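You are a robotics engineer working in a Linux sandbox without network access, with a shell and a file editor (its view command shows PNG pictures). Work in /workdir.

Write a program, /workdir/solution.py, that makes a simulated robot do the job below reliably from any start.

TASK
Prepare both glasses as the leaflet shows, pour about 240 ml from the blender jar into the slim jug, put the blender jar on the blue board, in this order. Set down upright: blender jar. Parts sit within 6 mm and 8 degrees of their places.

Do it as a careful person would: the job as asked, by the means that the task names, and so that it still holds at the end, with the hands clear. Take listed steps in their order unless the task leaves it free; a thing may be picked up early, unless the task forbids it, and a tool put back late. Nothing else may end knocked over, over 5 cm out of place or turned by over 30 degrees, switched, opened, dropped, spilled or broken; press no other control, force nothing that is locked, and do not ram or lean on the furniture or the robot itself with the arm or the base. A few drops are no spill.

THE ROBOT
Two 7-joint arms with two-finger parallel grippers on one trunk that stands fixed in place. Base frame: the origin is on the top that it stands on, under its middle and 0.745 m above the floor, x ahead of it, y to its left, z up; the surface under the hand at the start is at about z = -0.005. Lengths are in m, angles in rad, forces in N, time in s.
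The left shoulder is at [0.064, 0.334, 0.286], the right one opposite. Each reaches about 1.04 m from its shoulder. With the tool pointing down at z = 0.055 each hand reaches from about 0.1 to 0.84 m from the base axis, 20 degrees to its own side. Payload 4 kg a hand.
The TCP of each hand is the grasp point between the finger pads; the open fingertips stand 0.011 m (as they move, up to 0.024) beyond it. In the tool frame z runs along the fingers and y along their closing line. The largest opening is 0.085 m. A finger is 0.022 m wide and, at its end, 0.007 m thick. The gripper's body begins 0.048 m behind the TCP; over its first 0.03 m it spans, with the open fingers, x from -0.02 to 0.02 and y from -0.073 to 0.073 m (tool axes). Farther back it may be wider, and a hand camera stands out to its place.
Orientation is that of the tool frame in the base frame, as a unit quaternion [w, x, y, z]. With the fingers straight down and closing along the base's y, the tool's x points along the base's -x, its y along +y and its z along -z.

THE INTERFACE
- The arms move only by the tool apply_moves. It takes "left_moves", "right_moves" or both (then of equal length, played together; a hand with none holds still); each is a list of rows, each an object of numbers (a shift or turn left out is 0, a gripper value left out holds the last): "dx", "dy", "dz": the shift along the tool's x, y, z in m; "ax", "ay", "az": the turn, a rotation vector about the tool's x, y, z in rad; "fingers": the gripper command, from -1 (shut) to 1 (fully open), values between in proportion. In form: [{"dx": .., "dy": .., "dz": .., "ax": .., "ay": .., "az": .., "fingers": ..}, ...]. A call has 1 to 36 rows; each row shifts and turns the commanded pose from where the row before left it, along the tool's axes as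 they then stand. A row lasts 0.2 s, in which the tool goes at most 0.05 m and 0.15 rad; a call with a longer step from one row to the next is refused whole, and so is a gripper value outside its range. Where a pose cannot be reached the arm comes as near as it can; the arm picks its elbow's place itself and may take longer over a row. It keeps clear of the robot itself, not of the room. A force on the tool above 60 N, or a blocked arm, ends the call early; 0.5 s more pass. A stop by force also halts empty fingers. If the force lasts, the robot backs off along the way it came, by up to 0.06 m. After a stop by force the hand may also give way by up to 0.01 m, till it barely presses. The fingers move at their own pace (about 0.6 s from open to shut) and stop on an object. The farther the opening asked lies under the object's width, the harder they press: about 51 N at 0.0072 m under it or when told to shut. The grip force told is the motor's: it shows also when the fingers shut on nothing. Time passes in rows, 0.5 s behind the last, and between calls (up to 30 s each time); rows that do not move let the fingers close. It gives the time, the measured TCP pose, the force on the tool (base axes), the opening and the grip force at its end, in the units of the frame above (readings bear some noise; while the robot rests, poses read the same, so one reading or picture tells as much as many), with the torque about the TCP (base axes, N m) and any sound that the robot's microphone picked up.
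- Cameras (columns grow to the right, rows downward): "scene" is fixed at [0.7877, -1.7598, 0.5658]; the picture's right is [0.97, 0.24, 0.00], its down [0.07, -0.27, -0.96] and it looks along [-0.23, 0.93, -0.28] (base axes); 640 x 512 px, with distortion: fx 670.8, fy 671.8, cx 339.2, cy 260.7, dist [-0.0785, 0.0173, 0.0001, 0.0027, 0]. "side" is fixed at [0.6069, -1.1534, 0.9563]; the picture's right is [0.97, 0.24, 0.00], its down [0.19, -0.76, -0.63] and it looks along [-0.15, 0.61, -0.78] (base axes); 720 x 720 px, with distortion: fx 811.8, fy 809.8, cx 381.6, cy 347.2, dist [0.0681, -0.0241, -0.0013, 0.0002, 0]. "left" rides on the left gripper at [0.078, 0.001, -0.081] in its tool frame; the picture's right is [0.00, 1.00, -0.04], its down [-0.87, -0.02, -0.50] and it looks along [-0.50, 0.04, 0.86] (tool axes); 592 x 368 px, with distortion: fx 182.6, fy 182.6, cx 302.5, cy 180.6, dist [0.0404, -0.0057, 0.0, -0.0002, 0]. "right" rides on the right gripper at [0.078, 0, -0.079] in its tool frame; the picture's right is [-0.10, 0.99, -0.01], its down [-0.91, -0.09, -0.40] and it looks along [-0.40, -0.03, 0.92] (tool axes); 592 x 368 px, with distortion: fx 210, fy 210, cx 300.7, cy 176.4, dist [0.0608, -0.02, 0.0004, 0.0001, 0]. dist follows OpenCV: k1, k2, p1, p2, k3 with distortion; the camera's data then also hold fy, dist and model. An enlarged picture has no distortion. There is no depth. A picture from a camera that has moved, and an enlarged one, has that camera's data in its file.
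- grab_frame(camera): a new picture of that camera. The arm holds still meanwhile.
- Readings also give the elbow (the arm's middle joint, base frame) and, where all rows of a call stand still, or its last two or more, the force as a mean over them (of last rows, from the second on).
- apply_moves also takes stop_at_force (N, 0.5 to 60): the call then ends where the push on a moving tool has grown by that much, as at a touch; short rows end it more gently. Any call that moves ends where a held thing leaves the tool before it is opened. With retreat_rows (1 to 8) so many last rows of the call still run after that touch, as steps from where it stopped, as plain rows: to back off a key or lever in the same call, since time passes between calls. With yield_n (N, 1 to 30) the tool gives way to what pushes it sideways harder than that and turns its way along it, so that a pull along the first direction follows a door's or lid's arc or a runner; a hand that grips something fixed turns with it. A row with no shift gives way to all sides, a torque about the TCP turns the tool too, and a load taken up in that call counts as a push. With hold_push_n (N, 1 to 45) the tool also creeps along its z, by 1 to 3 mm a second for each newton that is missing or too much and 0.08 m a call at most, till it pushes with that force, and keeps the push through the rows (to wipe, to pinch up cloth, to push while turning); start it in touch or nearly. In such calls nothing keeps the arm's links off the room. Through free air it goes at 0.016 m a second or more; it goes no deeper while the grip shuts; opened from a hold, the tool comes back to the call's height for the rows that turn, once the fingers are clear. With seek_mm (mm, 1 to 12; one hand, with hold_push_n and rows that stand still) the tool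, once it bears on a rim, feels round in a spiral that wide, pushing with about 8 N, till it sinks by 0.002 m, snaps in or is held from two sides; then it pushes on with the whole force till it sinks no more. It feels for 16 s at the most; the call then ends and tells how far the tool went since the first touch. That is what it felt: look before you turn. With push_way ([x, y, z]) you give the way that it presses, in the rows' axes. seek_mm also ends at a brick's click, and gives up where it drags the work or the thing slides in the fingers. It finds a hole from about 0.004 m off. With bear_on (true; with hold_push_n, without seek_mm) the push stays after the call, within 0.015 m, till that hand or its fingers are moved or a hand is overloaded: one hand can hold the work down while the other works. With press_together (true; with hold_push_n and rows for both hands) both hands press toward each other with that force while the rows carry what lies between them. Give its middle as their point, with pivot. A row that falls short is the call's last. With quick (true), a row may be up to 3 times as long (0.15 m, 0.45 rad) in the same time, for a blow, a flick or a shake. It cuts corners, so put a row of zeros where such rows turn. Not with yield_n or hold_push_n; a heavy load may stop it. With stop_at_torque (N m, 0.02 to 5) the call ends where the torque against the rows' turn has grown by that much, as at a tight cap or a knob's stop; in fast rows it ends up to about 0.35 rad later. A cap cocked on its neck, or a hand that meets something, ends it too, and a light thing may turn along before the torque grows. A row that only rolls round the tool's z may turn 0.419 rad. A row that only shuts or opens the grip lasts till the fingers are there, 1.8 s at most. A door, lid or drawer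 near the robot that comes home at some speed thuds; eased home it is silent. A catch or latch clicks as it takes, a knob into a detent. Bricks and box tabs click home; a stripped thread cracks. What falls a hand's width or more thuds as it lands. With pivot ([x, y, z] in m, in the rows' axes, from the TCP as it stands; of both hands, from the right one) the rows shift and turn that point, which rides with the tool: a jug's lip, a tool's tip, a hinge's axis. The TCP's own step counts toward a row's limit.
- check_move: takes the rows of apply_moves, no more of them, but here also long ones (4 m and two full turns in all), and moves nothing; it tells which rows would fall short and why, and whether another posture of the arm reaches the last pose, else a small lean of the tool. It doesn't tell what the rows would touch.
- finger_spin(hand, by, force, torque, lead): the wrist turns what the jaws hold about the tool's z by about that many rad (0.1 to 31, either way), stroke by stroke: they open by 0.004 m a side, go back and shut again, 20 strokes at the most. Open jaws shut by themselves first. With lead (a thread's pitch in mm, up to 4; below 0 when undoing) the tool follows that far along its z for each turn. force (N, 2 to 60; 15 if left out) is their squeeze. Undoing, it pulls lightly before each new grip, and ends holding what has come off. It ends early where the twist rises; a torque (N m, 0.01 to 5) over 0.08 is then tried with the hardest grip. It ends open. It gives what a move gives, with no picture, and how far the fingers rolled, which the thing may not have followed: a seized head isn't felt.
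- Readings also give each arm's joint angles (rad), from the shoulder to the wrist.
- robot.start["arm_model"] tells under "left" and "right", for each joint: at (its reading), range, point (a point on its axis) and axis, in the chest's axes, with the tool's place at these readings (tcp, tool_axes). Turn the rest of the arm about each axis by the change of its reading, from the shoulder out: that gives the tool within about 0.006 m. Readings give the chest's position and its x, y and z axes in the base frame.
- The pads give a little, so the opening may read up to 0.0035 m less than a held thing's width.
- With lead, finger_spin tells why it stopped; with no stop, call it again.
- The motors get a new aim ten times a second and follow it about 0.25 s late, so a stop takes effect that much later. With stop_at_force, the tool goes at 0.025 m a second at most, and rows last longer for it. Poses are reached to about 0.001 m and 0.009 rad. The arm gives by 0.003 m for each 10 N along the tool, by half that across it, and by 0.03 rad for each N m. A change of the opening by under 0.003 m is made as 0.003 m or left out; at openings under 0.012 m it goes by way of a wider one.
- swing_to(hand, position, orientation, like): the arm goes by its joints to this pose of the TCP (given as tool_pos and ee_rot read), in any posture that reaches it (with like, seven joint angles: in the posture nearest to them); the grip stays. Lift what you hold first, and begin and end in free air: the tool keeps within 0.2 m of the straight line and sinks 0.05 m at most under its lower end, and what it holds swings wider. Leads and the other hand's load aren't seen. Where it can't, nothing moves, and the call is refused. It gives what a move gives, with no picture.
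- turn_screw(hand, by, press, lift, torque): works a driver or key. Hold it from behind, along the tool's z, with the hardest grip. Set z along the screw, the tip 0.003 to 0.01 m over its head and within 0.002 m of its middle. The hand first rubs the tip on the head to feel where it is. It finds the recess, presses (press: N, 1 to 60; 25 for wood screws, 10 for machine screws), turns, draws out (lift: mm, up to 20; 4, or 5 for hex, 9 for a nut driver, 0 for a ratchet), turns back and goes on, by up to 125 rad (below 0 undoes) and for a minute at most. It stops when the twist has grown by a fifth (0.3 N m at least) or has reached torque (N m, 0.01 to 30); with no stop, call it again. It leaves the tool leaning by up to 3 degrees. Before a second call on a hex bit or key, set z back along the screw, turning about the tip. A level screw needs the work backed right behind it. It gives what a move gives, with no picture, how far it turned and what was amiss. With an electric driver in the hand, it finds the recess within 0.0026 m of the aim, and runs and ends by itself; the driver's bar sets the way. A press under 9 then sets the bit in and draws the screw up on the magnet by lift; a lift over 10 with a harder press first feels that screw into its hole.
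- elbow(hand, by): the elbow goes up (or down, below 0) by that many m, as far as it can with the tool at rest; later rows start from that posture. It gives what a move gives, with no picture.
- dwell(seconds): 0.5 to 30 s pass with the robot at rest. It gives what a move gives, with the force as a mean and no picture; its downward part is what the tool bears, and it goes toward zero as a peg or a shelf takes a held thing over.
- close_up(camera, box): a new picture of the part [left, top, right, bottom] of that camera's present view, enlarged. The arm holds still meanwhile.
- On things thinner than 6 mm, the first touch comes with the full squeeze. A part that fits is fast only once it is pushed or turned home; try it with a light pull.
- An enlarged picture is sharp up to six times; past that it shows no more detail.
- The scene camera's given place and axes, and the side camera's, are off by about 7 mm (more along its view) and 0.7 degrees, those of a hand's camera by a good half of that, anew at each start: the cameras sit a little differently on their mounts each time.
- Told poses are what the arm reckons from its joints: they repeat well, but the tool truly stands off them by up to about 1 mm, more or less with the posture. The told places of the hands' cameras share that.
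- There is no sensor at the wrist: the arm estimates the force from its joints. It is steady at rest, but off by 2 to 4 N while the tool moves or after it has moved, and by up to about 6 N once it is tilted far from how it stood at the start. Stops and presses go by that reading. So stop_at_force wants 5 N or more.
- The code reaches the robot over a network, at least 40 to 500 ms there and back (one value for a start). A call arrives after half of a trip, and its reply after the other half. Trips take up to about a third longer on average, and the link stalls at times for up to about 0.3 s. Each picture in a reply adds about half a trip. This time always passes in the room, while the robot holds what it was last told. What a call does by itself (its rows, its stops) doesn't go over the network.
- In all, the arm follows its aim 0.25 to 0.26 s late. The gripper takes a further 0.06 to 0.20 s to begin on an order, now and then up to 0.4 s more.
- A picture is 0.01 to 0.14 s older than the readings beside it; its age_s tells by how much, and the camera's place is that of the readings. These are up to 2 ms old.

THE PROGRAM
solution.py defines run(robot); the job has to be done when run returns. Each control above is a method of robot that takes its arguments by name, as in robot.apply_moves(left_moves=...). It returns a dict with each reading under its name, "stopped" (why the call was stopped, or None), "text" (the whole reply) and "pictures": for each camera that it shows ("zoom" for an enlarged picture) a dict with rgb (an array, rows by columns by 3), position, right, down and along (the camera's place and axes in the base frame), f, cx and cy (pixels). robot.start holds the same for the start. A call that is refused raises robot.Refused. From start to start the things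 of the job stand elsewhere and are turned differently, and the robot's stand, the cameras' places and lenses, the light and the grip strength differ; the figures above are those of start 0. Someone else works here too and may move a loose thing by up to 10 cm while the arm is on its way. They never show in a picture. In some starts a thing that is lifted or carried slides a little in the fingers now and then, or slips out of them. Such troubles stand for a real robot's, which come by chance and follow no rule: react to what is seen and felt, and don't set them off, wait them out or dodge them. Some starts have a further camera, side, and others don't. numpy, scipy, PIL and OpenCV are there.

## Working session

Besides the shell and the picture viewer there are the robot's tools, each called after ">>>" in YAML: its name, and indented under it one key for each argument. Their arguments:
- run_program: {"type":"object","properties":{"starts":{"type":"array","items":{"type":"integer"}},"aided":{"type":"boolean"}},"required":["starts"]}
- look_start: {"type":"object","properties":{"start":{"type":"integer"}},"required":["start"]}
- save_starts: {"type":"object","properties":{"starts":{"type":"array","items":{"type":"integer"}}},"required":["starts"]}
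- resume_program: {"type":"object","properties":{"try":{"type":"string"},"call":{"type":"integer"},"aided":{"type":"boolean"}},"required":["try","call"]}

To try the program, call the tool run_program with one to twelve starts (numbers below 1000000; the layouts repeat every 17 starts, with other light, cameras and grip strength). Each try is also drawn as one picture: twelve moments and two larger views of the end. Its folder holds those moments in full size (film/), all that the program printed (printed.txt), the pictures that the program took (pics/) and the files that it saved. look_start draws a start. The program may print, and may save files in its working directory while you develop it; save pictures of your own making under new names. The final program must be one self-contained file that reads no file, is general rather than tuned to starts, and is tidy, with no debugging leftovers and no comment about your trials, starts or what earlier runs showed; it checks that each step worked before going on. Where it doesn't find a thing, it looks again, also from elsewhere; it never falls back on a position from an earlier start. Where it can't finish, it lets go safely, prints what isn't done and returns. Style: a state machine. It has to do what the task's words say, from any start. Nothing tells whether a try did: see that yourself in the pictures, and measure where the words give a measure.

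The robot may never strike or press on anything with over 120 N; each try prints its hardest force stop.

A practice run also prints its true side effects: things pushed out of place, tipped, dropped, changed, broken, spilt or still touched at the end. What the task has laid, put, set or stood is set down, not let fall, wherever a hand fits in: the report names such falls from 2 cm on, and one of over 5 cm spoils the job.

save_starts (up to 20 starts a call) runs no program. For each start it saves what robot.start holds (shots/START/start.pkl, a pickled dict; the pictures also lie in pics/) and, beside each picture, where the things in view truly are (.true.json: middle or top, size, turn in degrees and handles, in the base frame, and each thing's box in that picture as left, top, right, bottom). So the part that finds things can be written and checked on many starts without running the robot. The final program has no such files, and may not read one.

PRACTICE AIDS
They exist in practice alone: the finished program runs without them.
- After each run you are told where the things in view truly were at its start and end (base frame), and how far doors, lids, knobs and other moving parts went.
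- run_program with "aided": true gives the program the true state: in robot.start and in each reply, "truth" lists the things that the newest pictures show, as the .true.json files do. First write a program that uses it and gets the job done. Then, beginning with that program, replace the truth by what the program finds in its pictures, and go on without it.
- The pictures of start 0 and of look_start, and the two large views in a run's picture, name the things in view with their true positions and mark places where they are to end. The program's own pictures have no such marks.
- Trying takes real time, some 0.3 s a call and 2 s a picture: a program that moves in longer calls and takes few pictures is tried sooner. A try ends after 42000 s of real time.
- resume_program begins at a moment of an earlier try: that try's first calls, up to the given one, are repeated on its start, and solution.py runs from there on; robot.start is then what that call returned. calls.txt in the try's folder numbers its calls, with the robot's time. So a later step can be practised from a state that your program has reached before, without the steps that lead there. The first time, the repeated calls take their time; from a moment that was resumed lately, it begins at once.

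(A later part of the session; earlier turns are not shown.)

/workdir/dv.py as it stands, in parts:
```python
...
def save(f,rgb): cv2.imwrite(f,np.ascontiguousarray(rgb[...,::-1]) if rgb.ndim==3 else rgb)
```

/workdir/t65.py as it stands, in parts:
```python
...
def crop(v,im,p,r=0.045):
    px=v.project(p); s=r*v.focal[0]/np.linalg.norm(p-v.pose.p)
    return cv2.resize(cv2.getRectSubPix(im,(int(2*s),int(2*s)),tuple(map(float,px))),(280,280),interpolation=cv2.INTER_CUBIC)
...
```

View /workdir/runs/053_start313/film.png

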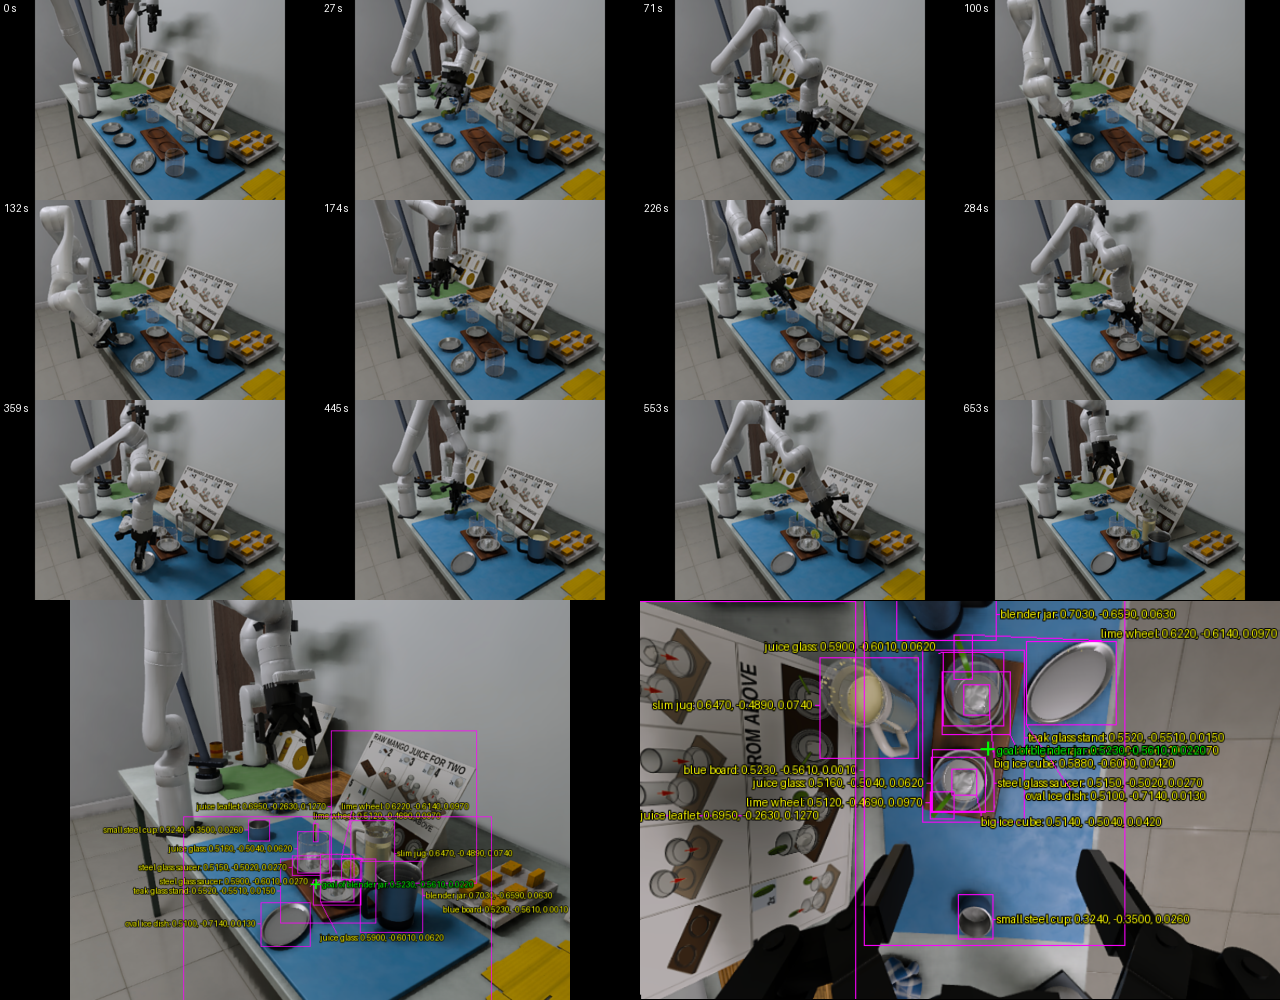

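View /workdir/runs/053_start315/film.png

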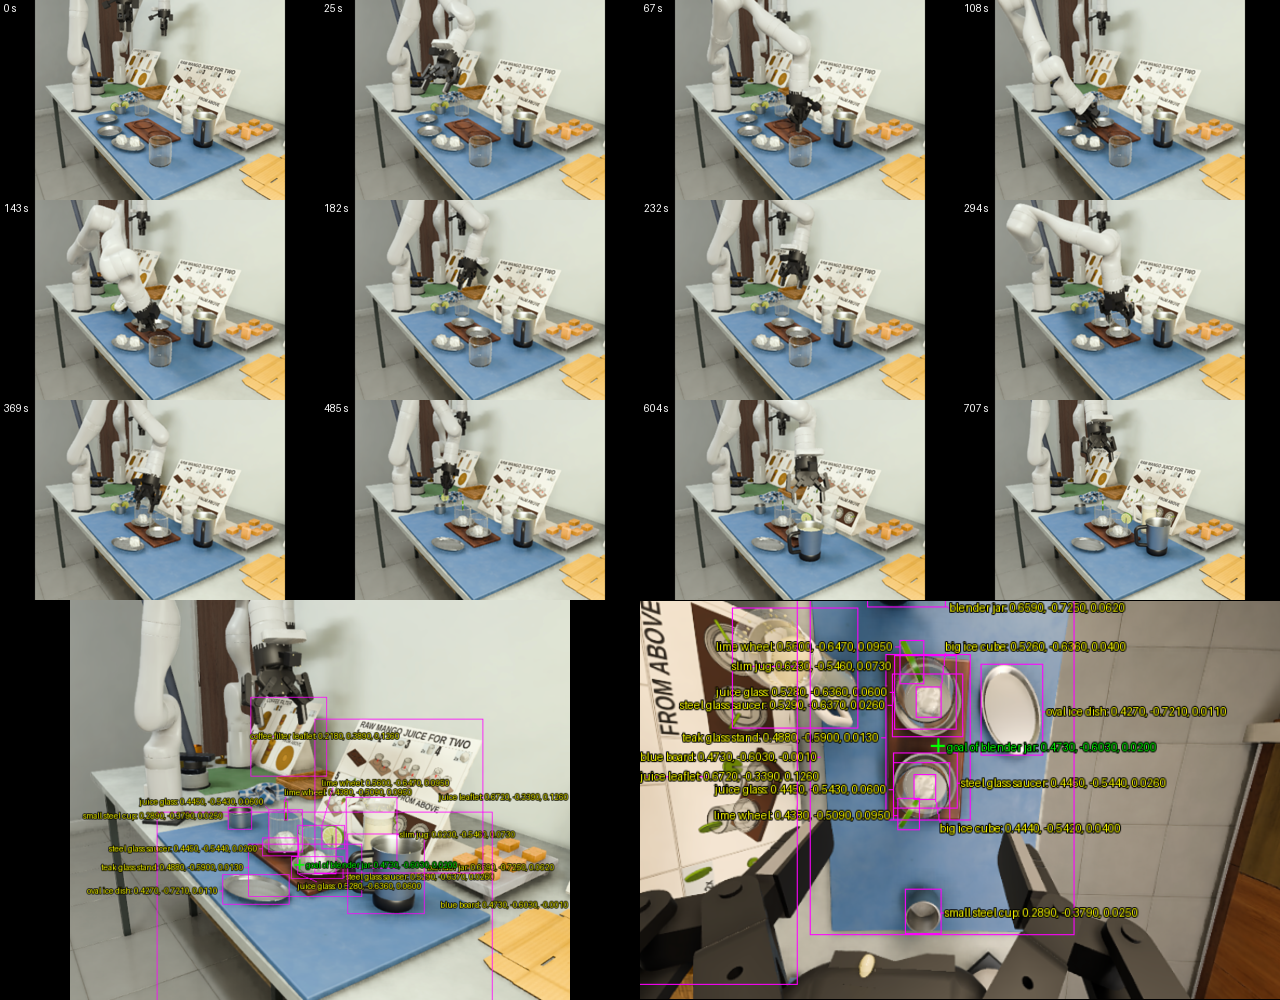

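```bash
cd /workdir && for s in 313 315; do echo == $s; grep -n -i "left the tool" runs/053_start$s/calls.txt | cut -c1-200; done; sed -n 1,3p runs/053_start313/calls.txt | cut -c1-200; sed -n 60,85p runs/053_start313/calls.txt | cut -c1-140; ls runs/053_start315/pics | grep png | tail -22 | tr '\n' ' '; cat pick.py
python - <<'E'
from PIL import Image, ImageDraw
S=range(310,320)
W=Image.new('RGB',(640*3,400*4))
for i,s in enumerate(S):
    im=Image.open(f'runs/053_start{s}/film.png').crop((640,600,1280,1000))
    import glob
    f=sorted(glob.glob(f'runs/053_start{s}/film/*.png'))[-1]
    im=Image.open(f).convert('RGB'); w,h=im.size
    im=im.crop((int(w*.2),int(h*.38),int(w*.9),int(h*.93))).resize((640,400),Image.LANCZOS)
    ImageDraw.Draw(im).text((5,5),str(s),fill=(255,0,0))
    W.paste(im,(640*(i%3),400*(i//3)))
W.save('tmp/ends053.png')
E
```

```text
== 313
== 315
1 3.0 s apply_moves
2 3.0 s grab_frame
3 3.1 s grab_frame
60 146.1 s grab_frame
61 150.6 s apply_moves
62 150.7 s grab_frame
63 153.9 s apply_moves
64 153.9 s grab_frame
65 157.7 s apply_moves
66 157.8 s grab_frame
67 161.3 s apply_moves
68 161.4 s grab_frame
69 166.6 s apply_moves
70 166.8 s grab_frame
71 169.7 s apply_moves
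72 169.8 s grab_frame
73 174.2 s apply_moves
74 174.2 s grab_frame
75 187.4 s apply_moves
76 190.6 s swing_to
77 191.7 s apply_moves
78 191.8 s close_up
79 196.4 s apply_moves
80 196.5 s close_up
81 201.7 s apply_moves
82 201.8 s close_up
83 204.3 s apply_moves
84 205.4 s apply_moves
85 207.1 s apply_moves
263_zoom.png 264_zoom.png 266_zoom.png 267_zoom.png 269_zoom.png 271_zoom.png 276_zoom.png 278_zoom.png 280_zoom.png 282_zoom.png 284_zoom.png 293_zoom.png 298_zoom.png 300_zoom.png 304_right.png 307_right.png 318_zoom.png 321_zoom.png 325_zoom.png 327_zoom.png 329_zoom.png 331_zoom.png import sys,glob,cv2,numpy as np
r=sys.argv[1]; F=[f for f in sorted(glob.glob('runs/'+r+'/pics/*.png'),key=lambda f:int(f.split('/')[-1].split('_')[0])) if '/000_' not in f]
K=[int(a) for a in sys.argv[3:]]; cols=int(sys.argv[2]); w=1400//cols; h=w*3//4
W=np.zeros((h*-(-len(K)//cols),w*cols,3),np.uint8)
for i,k in enumerate(K):
    im=cv2.imread(F[k]); s=min(w/im.shape[1],h/im.shape[0]); im=cv2.resize(im,None,fx=s,fy=s,interpolation=cv2.INTER_AREA)[:h,:w]
    cv2.putText(im,str(k),(4,20),0,0.7,(0,255,255),2); W[i//cols*h:i//cols*h+im.shape[0],i%cols*w:i%cols*w+im.shape[1]]=im
cv2.imwrite('tmp/pick.png',W)
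```

View /workdir/tmp/ends053.png

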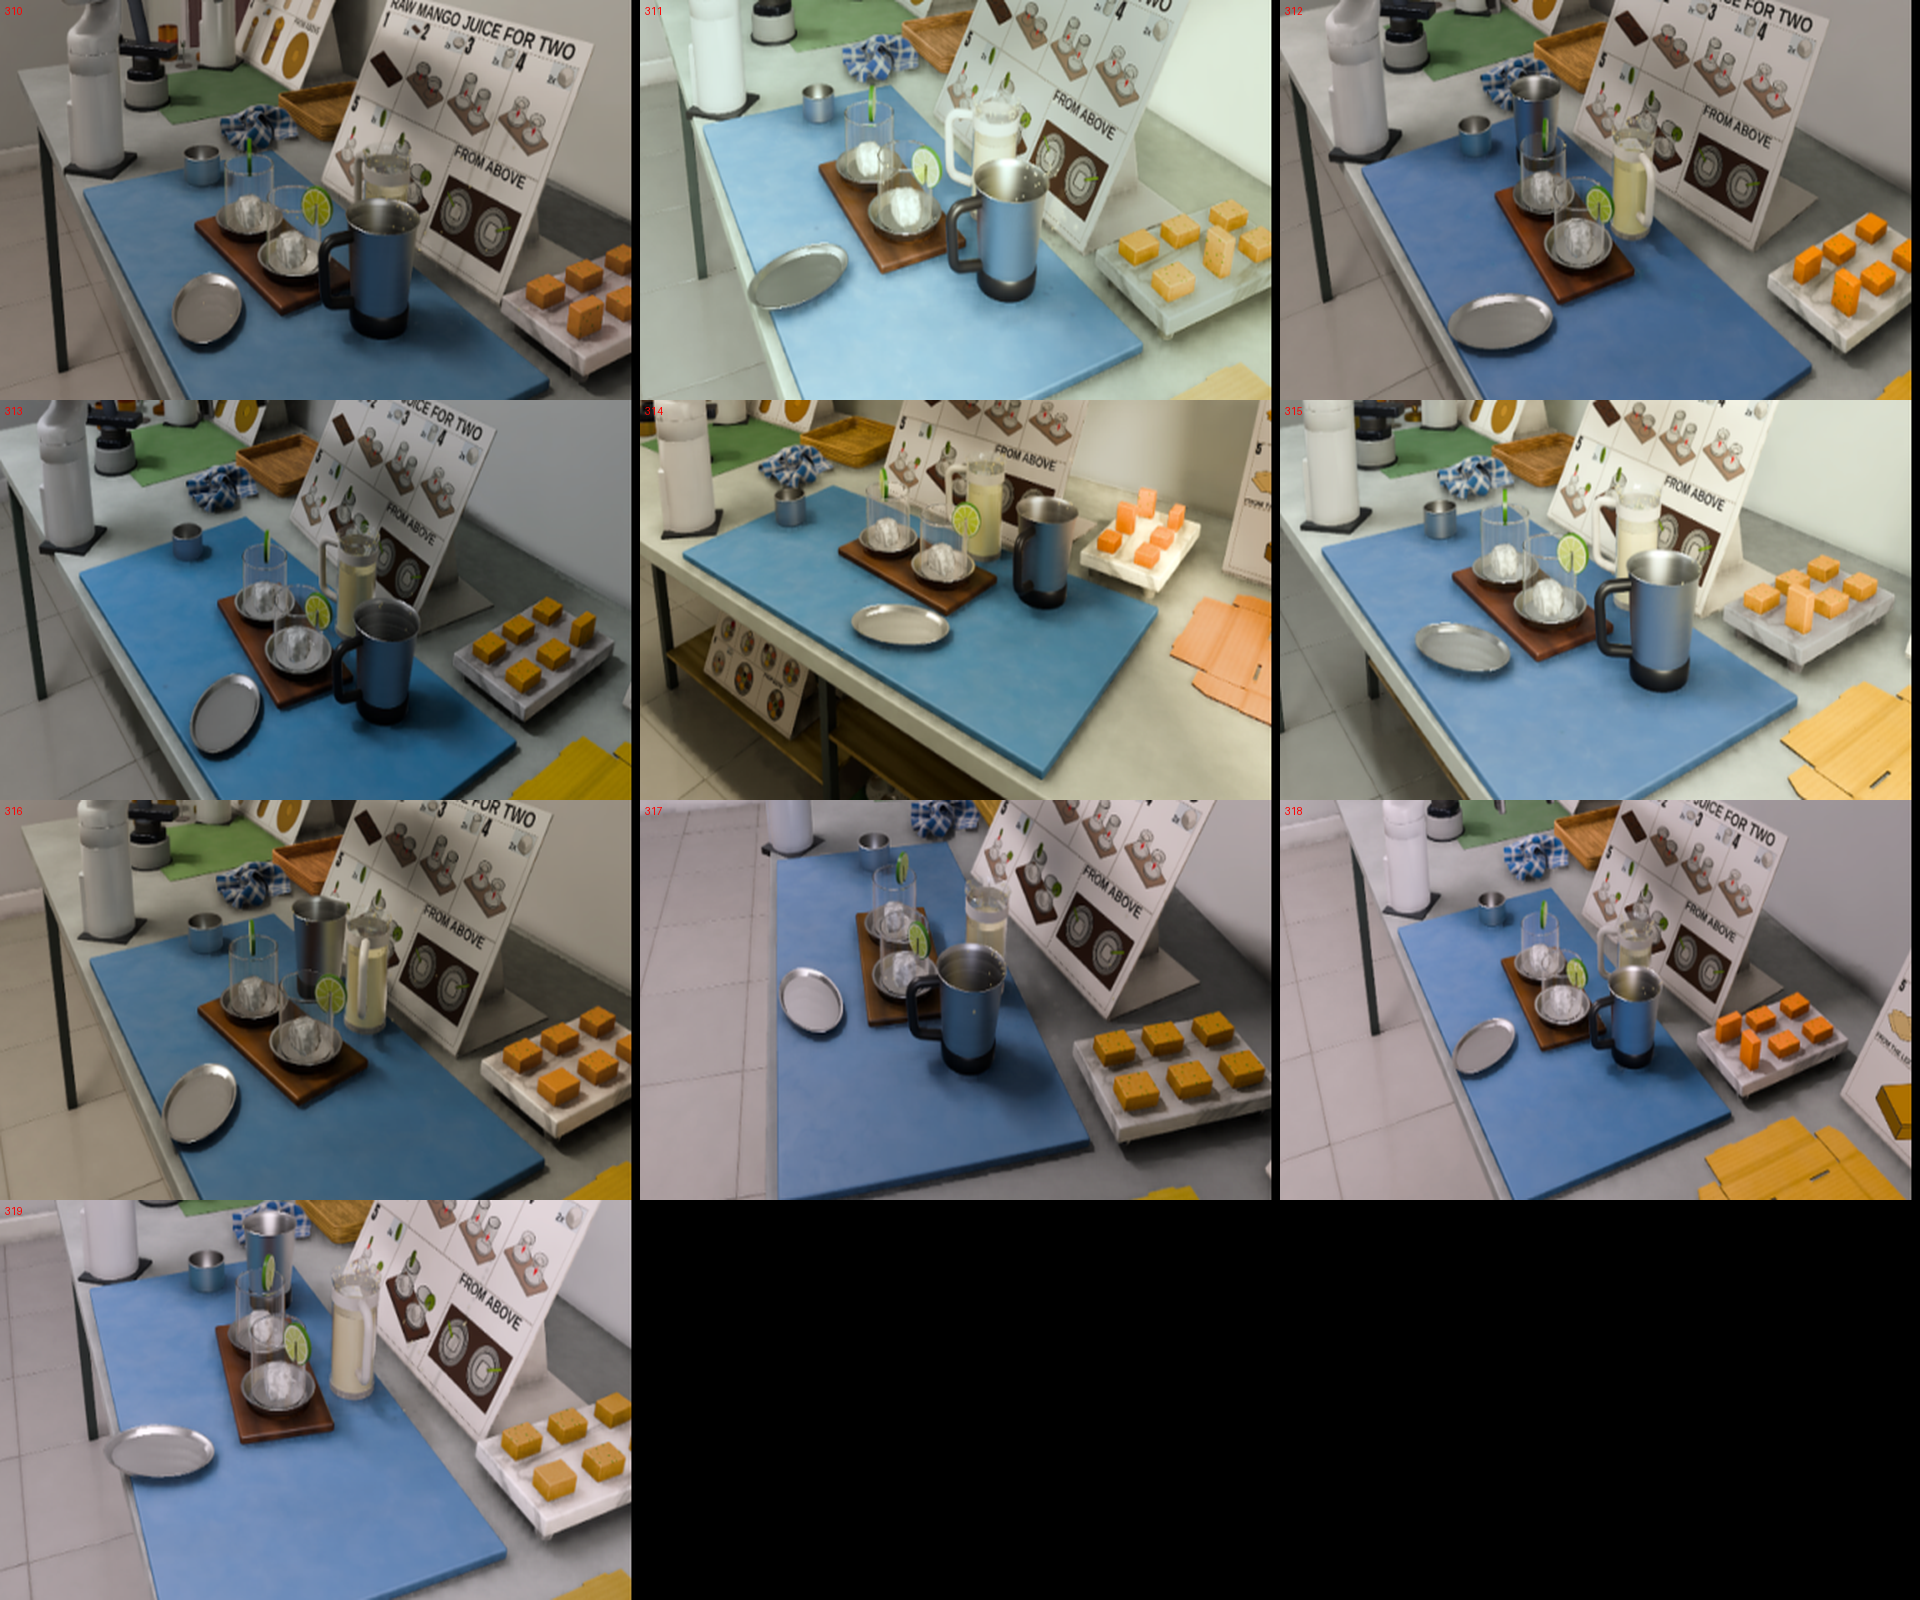

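```bash
cd /workdir && for s in 310 313 315; do echo == $s; ls runs/053_start$s/pics | grep png | sort -n | sed -n 12,50p | tr '\n' ' '; echo; done
python - <<'E'
import glob,cv2,numpy as np
rows=[]
for s in (310,313,315):
    F=sorted(glob.glob(f'/workdir/runs/053_start{s}/pics/*.png'),key=lambda f:int(f.split('/')[-1].split('_')[0]))
    F=[f for f in F if '/000_' not in f]
    z=[i for i,f in enumerate(F) if 'zoom' in f][0]
    r=[i for i,f in enumerate(F) if i>z and 'right' in f][0]
    sel=[F[r-3],F[r-2],F[r-1],F[r],F[r+9]]
    row=[]
    for f in sel:
        im=cv2.imread(f); k=min(360/im.shape[1],270/im.shape[0]); im=cv2.resize(im,None,fx=k,fy=k,interpolation=cv2.INTER_AREA)
        c=np.zeros((270,360,3),np.uint8); c[:im.shape[0],:im.shape[1]]=im[:270,:360]
        cv2.putText(c,f'{s} '+f.split('/')[-1],(4,18),0,0.55,(0,255,255),2); row.append(c)
    rows.append(np.hstack(row))
row=[]
for f in ('304_right','307_right','318_zoom','327_zoom'):
    im=cv2.imread(f'/workdir/runs/053_start315/pics/{f}.png'); k=min(360/im.shape[1],270/im.shape[0]); im=cv2.resize(im,None,fx=k,fy=k,interpolation=cv2.INTER_AREA)
    c=np.zeros((270,360,3),np.uint8); c[:im.shape[0],:im.shape[1]]=im[:270,:360]; cv2.putText(c,'315 '+f,(4,18),0,0.55,(0,255,255),2); row.append(c)
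row.append(cv2.resize(cv2.imread('/workdir/runs/053_start315/film.png')[880:1000,800:960],(360,270),interpolation=cv2.INTER_CUBIC))
rows.append(np.hstack(row))
cv2.imwrite('/workdir/tmp/pick.png',np.vstack(rows))
E
```

```text
== 310
020_right.png 022_right.png 025_right.png 030_zoom.png 037_zoom.png 039_zoom.png 042_zoom.png 046_zoom.png 050_zoom.png 055_right.png 058_right.png 060_right.png 063_right.png 065_right.png 068_right.png 070_right.png 073_right.png 078_zoom.png 081_zoom.png 085_zoom.png 097_zoom.png 099_zoom.png 101_zoom.png 105_zoom.png 116_zoom.png 119_zoom.png 120_zoom.png 124_zoom.png 126_zoom.png 129_zoom.png 140_zoom.png 141_zoom.png 144_zoom.png 145_zoom.png 147_zoom.png 149_zoom.png 159_zoom.png 160_zoom.png 163_zoom.png 
== 313
020_right.png 022_right.png 025_right.png 030_zoom.png 037_zoom.png 039_zoom.png 042_zoom.png 045_zoom.png 057_zoom.png 059_zoom.png 062_zoom.png 064_zoom.png 076_right.png 079_right.png 081_right.png 083_right.png 086_right.png 088_right.png 090_right.png 093_right.png 098_zoom.png 100_zoom.png 103_zoom.png 113_zoom.png 116_zoom.png 117_zoom.png 119_zoom.png 121_zoom.png 132_zoom.png 133_zoom.png 135_zoom.png 136_zoom.png 139_zoom.png 141_zoom.png 151_zoom.png 152_zoom.png 155_zoom.png 156_zoom.png 158_zoom.png 
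== 315
020_right.png 022_right.png 025_right.png 028_zoom.png 035_zoom.png 037_zoom.png 040_zoom.png 043_zoom.png 055_zoom.png 057_zoom.png 060_zoom.png 063_zoom.png 074_zoom.png 077_zoom.png 078_zoom.png 080_zoom.png 083_zoom.png 093_right.png 096_right.png 098_right.png 100_right.png 103_right.png 105_right.png 107_right.png 110_right.png 113_zoom.png 114_zoom.png 116_zoom.png 118_zoom.png 129_zoom.png 130_zoom.png 132_zoom.png 133_zoom.png 135_zoom.png 138_zoom.png 148_zoom.png 149_zoom.png 151_zoom.png 152_zoom.png 
```

View /workdir/tmp/pick.png

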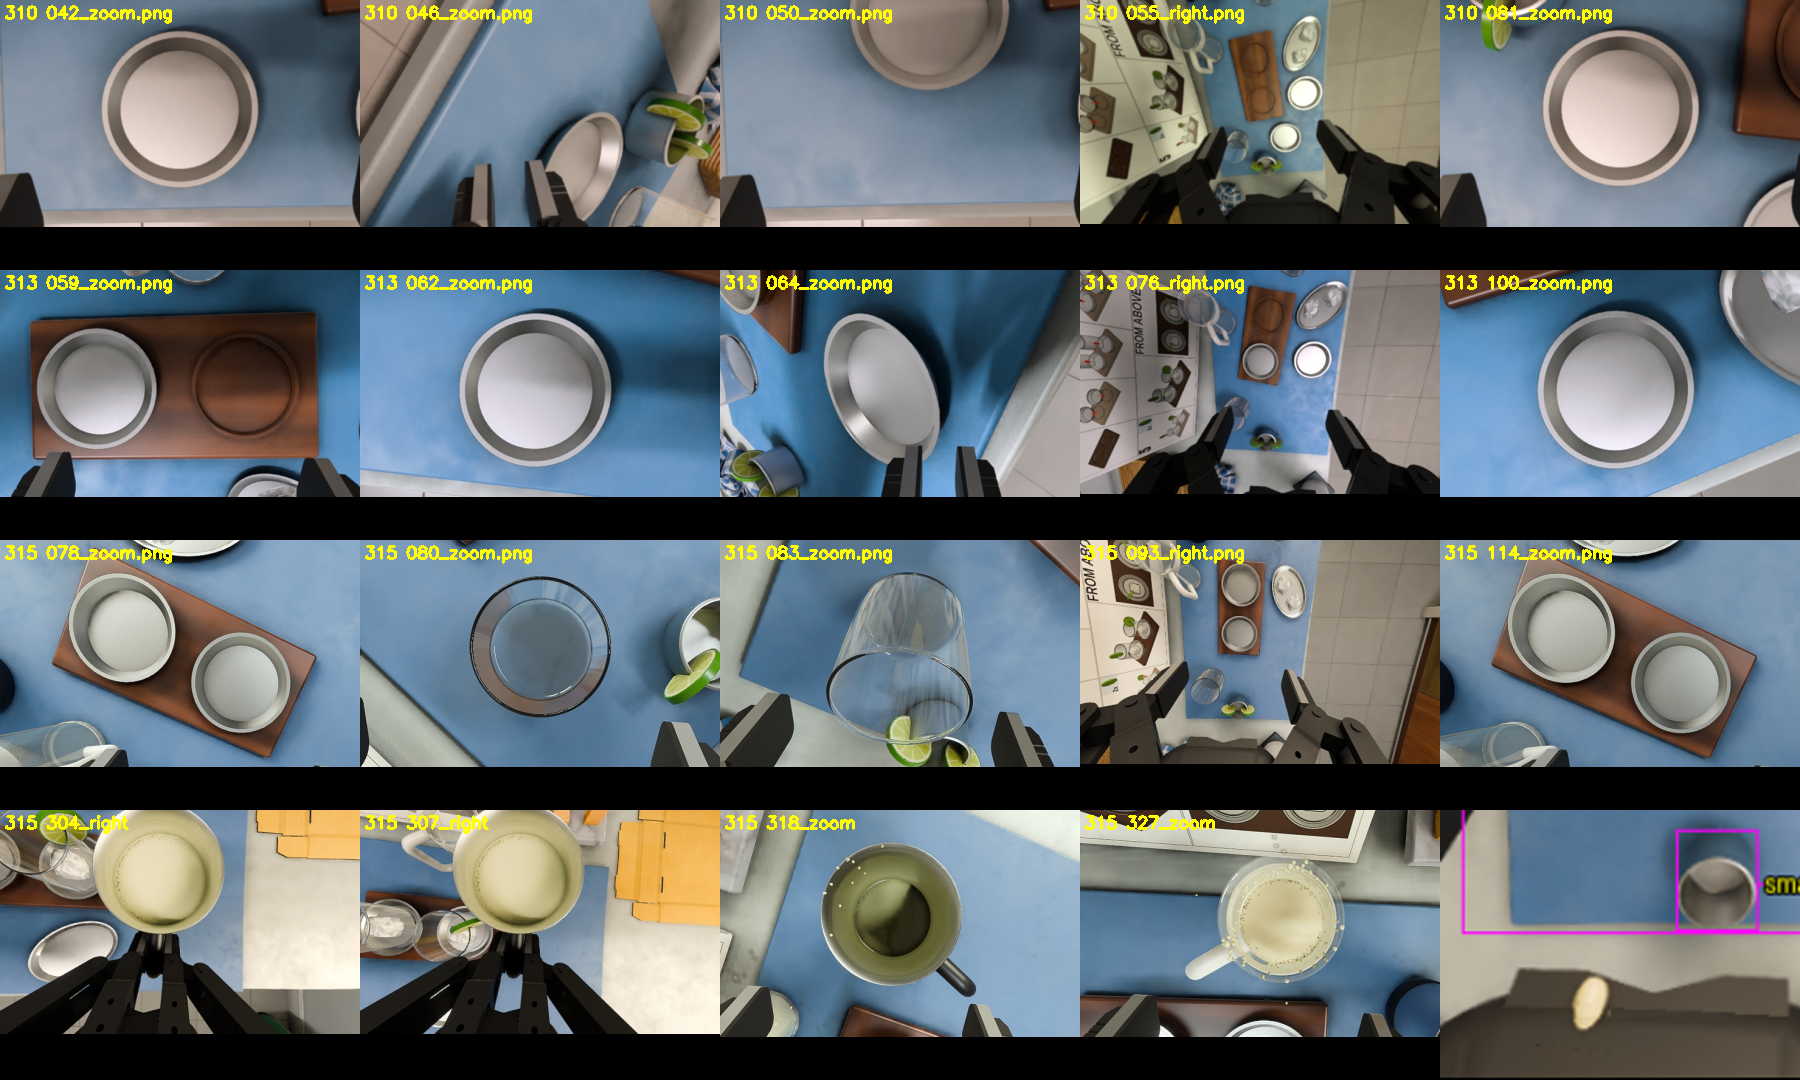

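>>> run_program:
  starts: [320,321,322,323,324,325,326]

```text
start 320: the program ran to its end; ended at 1163 s after 416 calls; force stops 0; side effects: none; picture: runs/054_start320/film.png
truly, at the start (base frame, m): teak glass stand middle [0.441, -0.569, 0.017], turned -57.0 degrees; steel glass saucer middle [0.298, -0.586, 0.018], turned -122.0 degrees; juice glass middle [0.382, -0.35, 0.048], turned 58.0 degrees; big ice cube middle [0.38, -0.732, 0.028], turned -107.0 degrees; lime wheel middle [0.231, -0.349, 0.044], turned -141.0 degrees; steel glass saucer middle [0.217, -0.464, 0.018], turned 75.0 degrees; juice glass middle [0.531, -0.746, 0.048], turned 65.0 degrees; big ice cube middle [0.341, -0.694, 0.028], turned 166.0 degrees; lime wheel middle [0.28, -0.309, 0.044], turned -141.0 degrees; blender jar middle [0.666, -0.669, 0.066], turned -132.0 degrees; slim jug middle [0.559, -0.518, 0.077], turned -96.0 degrees; blue board middle [0.427, -0.564, 0.003], turned -51.0 degrees; small steel cup middle [0.256, -0.329, 0.029], turned -51.0 degrees
truly, at the end (base frame, m): teak glass stand middle [0.441, -0.57, 0.017], turned -57.0 degrees; steel glass saucer middle [0.474, -0.623, 0.03], turned -98.0 degrees; juice glass middle [0.406, -0.518, 0.064], turned 38.0 degrees; big ice cube middle [0.473, -0.624, 0.044], turned -58.0 degrees; lime wheel middle [0.404, -0.483, 0.099], turned 93.0 degrees; steel glass saucer middle [0.406, -0.519, 0.03], turned 55.0 degrees; juice glass middle [0.473, -0.623, 0.064], turned 74.0 degrees; big ice cube middle [0.404, -0.519, 0.044], turned -57.0 degrees; lime wheel middle [0.504, -0.637, 0.099], turned 153.0 degrees; blender jar middle [0.427, -0.347, 0.066], turned 100.0 degrees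; slim jug middle [0.559, -0.518, 0.077], turned -96.0 degrees; blue board middle [0.427, -0.564, 0.003], turned -51.0 degrees; oval ice dish middle [0.364, -0.708, 0.015], turned 149.0 degrees; small steel cup middle [0.256, -0.329, 0.029], turned -51.0 degrees; juice leaflet middle [0.625, -0.312, 0.13], turned -48.0 degrees
truly, parts that move: yellow sweet box right front ear turns from 90 (shut) to 0 (open) degrees: -0 at the start, -0 to -0 on the way, -0 at the end; yellow sweet box inner wall turns from 90 (shut) to 0 (open) degrees: 0 at the start, 0 to 0 on the way, 0 at the end
aim_jar: the slim jug is not where it was
aim_jar: the slim jug is not where it was
aim_jar: the slim jug is not where it was
aim_jar: the slim jug is not where it was
Done; the jug holds about 242 ml.

start 321: the program ran to its end; ended at 751 s after 300 calls; force stops 0; side effects: none; picture: runs/054_start321/film.png
truly, at the start (base frame, m): teak glass stand middle [0.499, -0.56, 0.01], turned -44.0 degrees; steel glass saucer middle [0.359, -0.611, 0.011], turned 178.0 degrees; juice glass middle [0.439, -0.374, 0.041], turned 61.0 degrees; big ice cube middle [0.471, -0.744, 0.021], turned -142.0 degrees; lime wheel middle [0.283, -0.373, 0.038], turned -135.0 degrees; steel glass saucer middle [0.244, -0.484, 0.011], turned -127.0 degrees; juice glass middle [0.595, -0.735, 0.041], turned -144.0 degrees; big ice cube middle [0.418, -0.698, 0.021], turned -54.0 degrees; lime wheel middle [0.323, -0.334, 0.038], turned -135.0 degrees; blender jar middle [0.731, -0.633, 0.059], turned 41.0 degrees; slim jug middle [0.638, -0.518, 0.07], turned 137.0 degrees; blue board middle [0.496, -0.57, -0.004], turned -45.0 degrees; small steel cup middle [0.303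, -0.353, 0.022], turned -45.0 degrees
truly, at the end (base frame, m): teak glass stand middle [0.499, -0.56, 0.01], turned -44.0 degrees; steel glass saucer middle [0.545, -0.604, 0.023], turned -166.0 degrees; juice glass middle [0.456, -0.517, 0.057], turned 45.0 degrees; big ice cube middle [0.545, -0.606, 0.037], turned -46.0 degrees; lime wheel middle [0.448, -0.483, 0.092], turned 106.0 degrees; steel glass saucer middle [0.455, -0.517, 0.023], turned -142.0 degrees; juice glass middle [0.546, -0.604, 0.057], turned -84.0 degrees; big ice cube middle [0.454, -0.517, 0.037], turned -46.0 degrees; lime wheel middle [0.579, -0.614, 0.092], turned -14.0 degrees; blender jar middle [0.655, -0.689, 0.059], turned -140.0 degrees; slim jug middle [0.638, -0.518, 0.07], turned 137.0 degrees; blue board middle [0.496, -0.57, -0.004], turned -45.0 degrees; oval ice dish middle [0.45, -0.717, 0.008], turned 138.0 degrees; small steel cup middle [0.303, -0.353, 0.022], turned -45.0 degrees; juice leaflet middle [0.663, -0.28, 0.123], turned -48.0 degrees
truly, parts that move: yellow sweet box right front ear turns from 90 (shut) to 0 (open) degrees: -0 at the start, -0 to -0 on the way, -0 at the end; yellow sweet box inner wall turns from 90 (shut) to 0 (open) degrees: 0 at the start, 0 to 0 on the way, 0 at the end
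Done; the jug holds about 242 ml.

start 322: the program ran to its end; ended at 783 s after 298 calls; force stops 0; side effects: none; picture: runs/054_start322/film.png
truly, at the start (base frame, m): teak glass stand middle [0.479, -0.588, 0.018], turned -46.0 degrees; steel glass saucer middle [0.317, -0.626, 0.019], turned -61.0 degrees; juice glass middle [0.397, -0.388, 0.049], turned 89.0 degrees; big ice cube middle [0.384, -0.744, 0.029], turned -103.0 degrees; lime wheel middle [0.251, -0.405, 0.044], turned -136.0 degrees; steel glass saucer middle [0.214, -0.534, 0.019], turned -78.0 degrees; juice glass middle [0.579, -0.806, 0.049], turned 140.0 degrees; big ice cube middle [0.437, -0.753, 0.029], turned -28.0 degrees; lime wheel middle [0.294, -0.363, 0.044], turned -136.0 degrees; blender jar middle [0.692, -0.683, 0.066], turned -109.0 degrees; slim jug middle [0.61, -0.545, 0.078], turned -176.0 degrees; blue board middle [0.464, -0.602, 0.004], turned -46.0 degrees; small steel cup middle [0.273, -0.384, 0.029], turned -46.0 degrees
truly, at the end (base frame, m): teak glass stand middle [0.479, -0.588, 0.018], turned -46.0 degrees; steel glass saucer middle [0.521, -0.634, 0.031], turned -76.0 degrees; juice glass middle [0.435, -0.544, 0.065], turned 58.0 degrees; big ice cube middle [0.434, -0.544, 0.045], turned -46.0 degrees; lime wheel middle [0.427, -0.51, 0.1], turned 104.0 degrees; steel glass saucer middle [0.434, -0.544, 0.031], turned -93.0 degrees; juice glass middle [0.521, -0.632, 0.065], turned -146.0 degrees; big ice cube middle [0.521, -0.632, 0.045], turned -46.0 degrees; lime wheel middle [0.555, -0.641, 0.1], turned -16.0 degrees; blender jar middle [0.655, -0.718, 0.066], turned -160.0 degrees; slim jug middle [0.61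, -0.545, 0.078], turned -176.0 degrees; blue board middle [0.464, -0.602, 0.004], turned -46.0 degrees; oval ice dish middle [0.413, -0.743, 0.016], turned -13.0 degrees; small steel cup middle [0.272, -0.384, 0.029], turned -46.0 degrees; juice leaflet middle [0.689, -0.38, 0.13], turned -47.0 degrees
truly, parts that move: yellow sweet box right front ear turns from 90 (shut) to 0 (open) degrees: -0 at the start, -0 to -0 on the way, -0 at the end; yellow sweet box inner wall turns from 90 (shut) to 0 (open) degrees: 0 at the start, 0 to 0 on the way, 0 at the end
Done; the jug holds about 245 ml.

start 323: the program ran to its end; ended at 744 s after 276 calls; force stops 0; side effects: none; picture: runs/054_start323/film.png
truly, at the start (base frame, m): teak glass stand middle [0.495, -0.567, 0.015], turned -46.0 degrees; steel glass saucer middle [0.329, -0.613, 0.016], turned 149.0 degrees; juice glass middle [0.403, -0.371, 0.046], turned -48.0 degrees; big ice cube middle [0.431, -0.733, 0.026], turned 97.0 degrees; lime wheel middle [0.266, -0.385, 0.043], turned -136.0 degrees; steel glass saucer middle [0.242, -0.499, 0.016], turned 26.0 degrees; juice glass middle [0.576, -0.788, 0.046], turned -6.0 degrees; big ice cube middle [0.502, -0.741, 0.026], turned 24.0 degrees; lime wheel middle [0.312, -0.34, 0.043], turned -136.0 degrees; blender jar middle [0.702, -0.66, 0.064], turned 172.0 degrees; slim jug middle [0.622, -0.522, 0.075], turned 143.0 degrees; blue board middle [0.481, -0.581, 0.001], turned -46.0 degrees; basket middle [0.441, 0.072, 0.01], turned 134.0 degrees; napkin middle [0.29, -0.076, 0.01], its own corners [[0.307, -0.128, -0.004], [0.215, -0.087, 0.018], [0.233, -0.087, 0.009], [0.383, -0.077, -0.004]], 29% lying open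; juice leaflet middle [0.642, -0.266, 0.128], turned -38.0 degrees; small steel cup middle [0.289, -0.363, 0.027], turned -46.0 degrees
truly, at the end (base frame, m): teak glass stand middle [0.495, -0.567, 0.015], turned -46.0 degrees; steel glass saucer middle [0.539, -0.611, 0.028], turned 119.0 degrees; juice glass middle [0.452, -0.522, 0.062], turned -79.0 degrees; big ice cube middle [0.452, -0.522, 0.042], turned -46.0 degrees; lime wheel middle [0.444, -0.488, 0.097], turned 105.0 degrees; steel glass saucer middle [0.452, -0.523, 0.028], turned 10.0 degrees; juice glass middle [0.54, -0.613, 0.062], turned 69.0 degrees; big ice cube middle [0.54, -0.615, 0.042], turned -44.0 degrees; lime wheel middle [0.573, -0.622, 0.097], turned -16.0 degrees; blender jar middle [0.66, -0.683, 0.064], turned -140.0 degrees; slim jug middle [0.622, -0.522, 0.075], turned 143.0 degrees; blue board middle [0.481, -0.581, 0.001], turned -46.0 degrees; oval ice dish middle [0.467, -0.735, 0.013], turned -5.0 degrees; small steel cup middle [0.289, -0.363, 0.027], turned -46.0 degrees; juice leaflet middle [0.642, -0.266, 0.128], turned -38.0 degrees; coffee filter leaflet middle [0.235, 0.408, 0.128], turned -46.0 degrees
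truly, parts that move: yellow sweet box right front ear turns from 90 (shut) to 0 (open) degrees: -0 at the start, -0 to -0 on the way, -0 at the end; yellow sweet box inner wall turns from 90 (shut) to 0 (open) degrees: 0 at the start, 0 to 0 on the way, 0 at the end
Done; the jug holds about 242 ml.

start 324: the program ran to its end; ended at 642 s after 250 calls; force stops 0; side effects: none; picture: runs/054_start324/film.png
truly, at the start (base frame, m): teak glass stand middle [0.483, -0.57, 0.01], turned -54.0 degrees; steel glass saucer middle [0.313, -0.577, 0.011], turned 139.0 degrees; juice glass middle [0.387, -0.373, 0.041], turned -11.0 degrees; big ice cube middle [0.445, -0.728, 0.021], turned 89.0 degrees; lime wheel middle [0.248, -0.37, 0.038], turned -138.0 degrees; steel glass saucer middle [0.212, -0.485, 0.011], turned 163.0 degrees; juice glass middle [0.579, -0.767, 0.041], turned 159.0 degrees; big ice cube middle [0.389, -0.723, 0.021], turned -156.0 degrees; lime wheel middle [0.292, -0.331, 0.038], turned -138.0 degrees; blender jar middle [0.685, -0.66, 0.059], turned 82.0 degrees; slim jug middle [0.59, -0.529, 0.07], turned 148.0 degrees; blue board middle [0.452, -0.577, -0.004], turned -48.0 degrees; small steel cup middle [0.27, -0.35, 0.022], turned -48.0 degrees
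truly, at the end (base frame, m): teak glass stand middle [0.483, -0.57, 0.01], turned -54.0 degrees; steel glass saucer middle [0.52, -0.619, 0.023], turned 103.0 degrees; juice glass middle [0.448, -0.518, 0.057], turned -32.0 degrees; big ice cube middle [0.523, -0.622, 0.037], turned -54.0 degrees; lime wheel middle [0.445, -0.483, 0.092], turned 96.0 degrees; steel glass saucer middle [0.447, -0.52, 0.023], turned 143.0 degrees; juice glass middle [0.521, -0.62, 0.057], turned -147.0 degrees; big ice cube middle [0.45, -0.519, 0.037], turned -54.0 degrees; lime wheel middle [0.553, -0.634, 0.092], turned 156.0 degrees; blender jar middle [0.627, -0.691, 0.059], turned -140.0 degrees; slim jug middle [0.59, -0.529, 0.07], turned 148.0 degrees; blue board middle [0.453, -0.577, -0.004], turned -48.0 degrees; oval ice dish middle [0.417, -0.73, 0.008], turned -175.0 degrees; small steel cup middle [0.27, -0.35, 0.022], turned -48.0 degrees; juice leaflet middle [0.691, -0.344, 0.123], turned -47.0 degrees
truly, parts that move: yellow sweet box right front ear turns from 90 (shut) to 0 (open) degrees: -0 at the start, -0 to -0 on the way, -0 at the end
Done; the jug holds about 242 ml.

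start 325: the program ran to its end; ended at 638 s after 272 calls; force stops 0; side effects: none; picture: runs/054_start325/film.png
truly, at the start (base frame, m): teak glass stand middle [0.484, -0.552, 0.013], turned -54.0 degrees; steel glass saucer middle [0.332, -0.58, 0.014], turned 10.0 degrees; juice glass middle [0.374, -0.384, 0.044], turned -137.0 degrees; big ice cube middle [0.403, -0.742, 0.024], turned 143.0 degrees; lime wheel middle [0.246, -0.365, 0.038], turned -136.0 degrees; steel glass saucer middle [0.213, -0.488, 0.014], turned -117.0 degrees; juice glass middle [0.57, -0.729, 0.044], turned 63.0 degrees; big ice cube middle [0.416, -0.691, 0.024], turned -22.0 degrees; lime wheel middle [0.291, -0.322, 0.038], turned -136.0 degrees; blender jar middle [0.705, -0.637, 0.062], turned -149.0 degrees; slim jug middle [0.596, -0.493, 0.073], turned 178.0 degrees; blue board middle [0.461, -0.561, -0.001], turned -46.0 degrees
truly, at the end (base frame, m): teak glass stand middle [0.484, -0.552, 0.013], turned -54.0 degrees; steel glass saucer middle [0.521, -0.603, 0.026], turned 18.0 degrees; juice glass middle [0.449, -0.501, 0.06], turned -160.0 degrees; big ice cube middle [0.522, -0.603, 0.04], turned -53.0 degrees; lime wheel middle [0.446, -0.466, 0.095], turned 96.0 degrees; steel glass saucer middle [0.447, -0.503, 0.026], turned -154.0 degrees; juice glass middle [0.522, -0.602, 0.06], turned 70.0 degrees; big ice cube middle [0.448, -0.5, 0.04], turned -54.0 degrees; lime wheel middle [0.553, -0.616, 0.095], turned 156.0 degrees; blender jar middle [0.634, -0.667, 0.062], turned -140.0 degrees; slim jug middle [0.596, -0.493, 0.073], turned 178.0 degrees; blue board middle [0.461, -0.561, -0.001], turned -46.0 degrees; oval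 ice dish middle [0.406, -0.714, 0.011], turned 86.0 degrees; small steel cup middle [0.269, -0.343, 0.024], turned -46.0 degrees; juice leaflet middle [0.685, -0.309, 0.126], turned -37.0 degrees
truly, parts that move: yellow sweet box right front ear turns from 90 (shut) to 0 (open) degrees: -0 at the start, -0 to -0 on the way, -0 at the end; yellow sweet box inner wall turns from 90 (shut) to 0 (open) degrees: 0 at the start, 0 to 0 on the way, 0 at the end
Done; the jug holds about 243 ml.

start 326: the program ran to its end; ended at 762 s after 295 calls; force stops 0; side effects: none; picture: runs/054_start326/film.png
truly, at the start (base frame, m): teak glass stand middle [0.468, -0.56, 0.012], turned -47.0 degrees; steel glass saucer middle [0.298, -0.598, 0.013], turned -128.0 degrees; juice glass middle [0.376, -0.407, 0.044], turned -34.0 degrees; big ice cube middle [0.381, -0.746, 0.023], turned -157.0 degrees; lime wheel middle [0.245, -0.372, 0.04], turned -137.0 degrees; steel glass saucer middle [0.231, -0.475, 0.013], turned 38.0 degrees; juice glass middle [0.559, -0.75, 0.044], turned -48.0 degrees; big ice cube middle [0.423, -0.712, 0.023], turned -170.0 degrees; lime wheel middle [0.287, -0.333, 0.04], turned -137.0 degrees; blender jar middle [0.676, -0.655, 0.061], turned -174.0 degrees; slim jug middle [0.588, -0.512, 0.072], turned -172.0 degrees; blue board middle [0.454, -0.574, -0.002], turned -47.0 degrees; basket middle [0.412, 0.068, 0.007], turned 133.0 degrees; juice leaflet middle [0.617, -0.267, 0.125], turned -43.0 degrees; small steel cup middle [0.266, -0.352, 0.024], turned -47.0 degrees
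truly, at the end (base frame, m): teak glass stand middle [0.469, -0.56, 0.012], turned -47.0 degrees; steel glass saucer middle [0.513, -0.605, 0.025], turned -157.0 degrees; juice glass middle [0.428, -0.516, 0.06], turned -34.0 degrees; big ice cube middle [0.426, -0.517, 0.039], turned -47.0 degrees; lime wheel middle [0.42, -0.483, 0.094], turned 103.0 degrees; steel glass saucer middle [0.427, -0.516, 0.025], turned 38.0 degrees; juice glass middle [0.512, -0.606, 0.06], turned 1.0 degrees; big ice cube middle [0.512, -0.607, 0.039], turned -45.0 degrees; lime wheel middle [0.545, -0.617, 0.094], turned 163.0 degrees; blender jar middle [0.646, -0.665, 0.061], turned -140.0 degrees; slim jug middle [0.588, -0.512, 0.072], turned -172.0 degrees; blue board middle [0.454, -0.574, -0.002], turned -47.0 degrees; oval ice dish middle [0.412, -0.731, 0.01], turned 19.0 degrees; small steel cup middle [0.266, -0.352, 0.024], turned -47.0 degrees; juice leaflet middle [0.617, -0.267, 0.125], turned -43.0 degrees; basket middle [0.412, 0.068, 0.007], turned 133.0 degrees
truly, parts that move: yellow sweet box right front ear turns from 90 (shut) to 0 (open) degrees: -0 at the start, -0 to -0 on the way, -0 at the end; yellow sweet box inner wall turns from 90 (shut) to 0 (open) degrees: 0 at the start, 0 to 0 on the way, 0 at the end
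Done; the jug holds about 244 ml.
```

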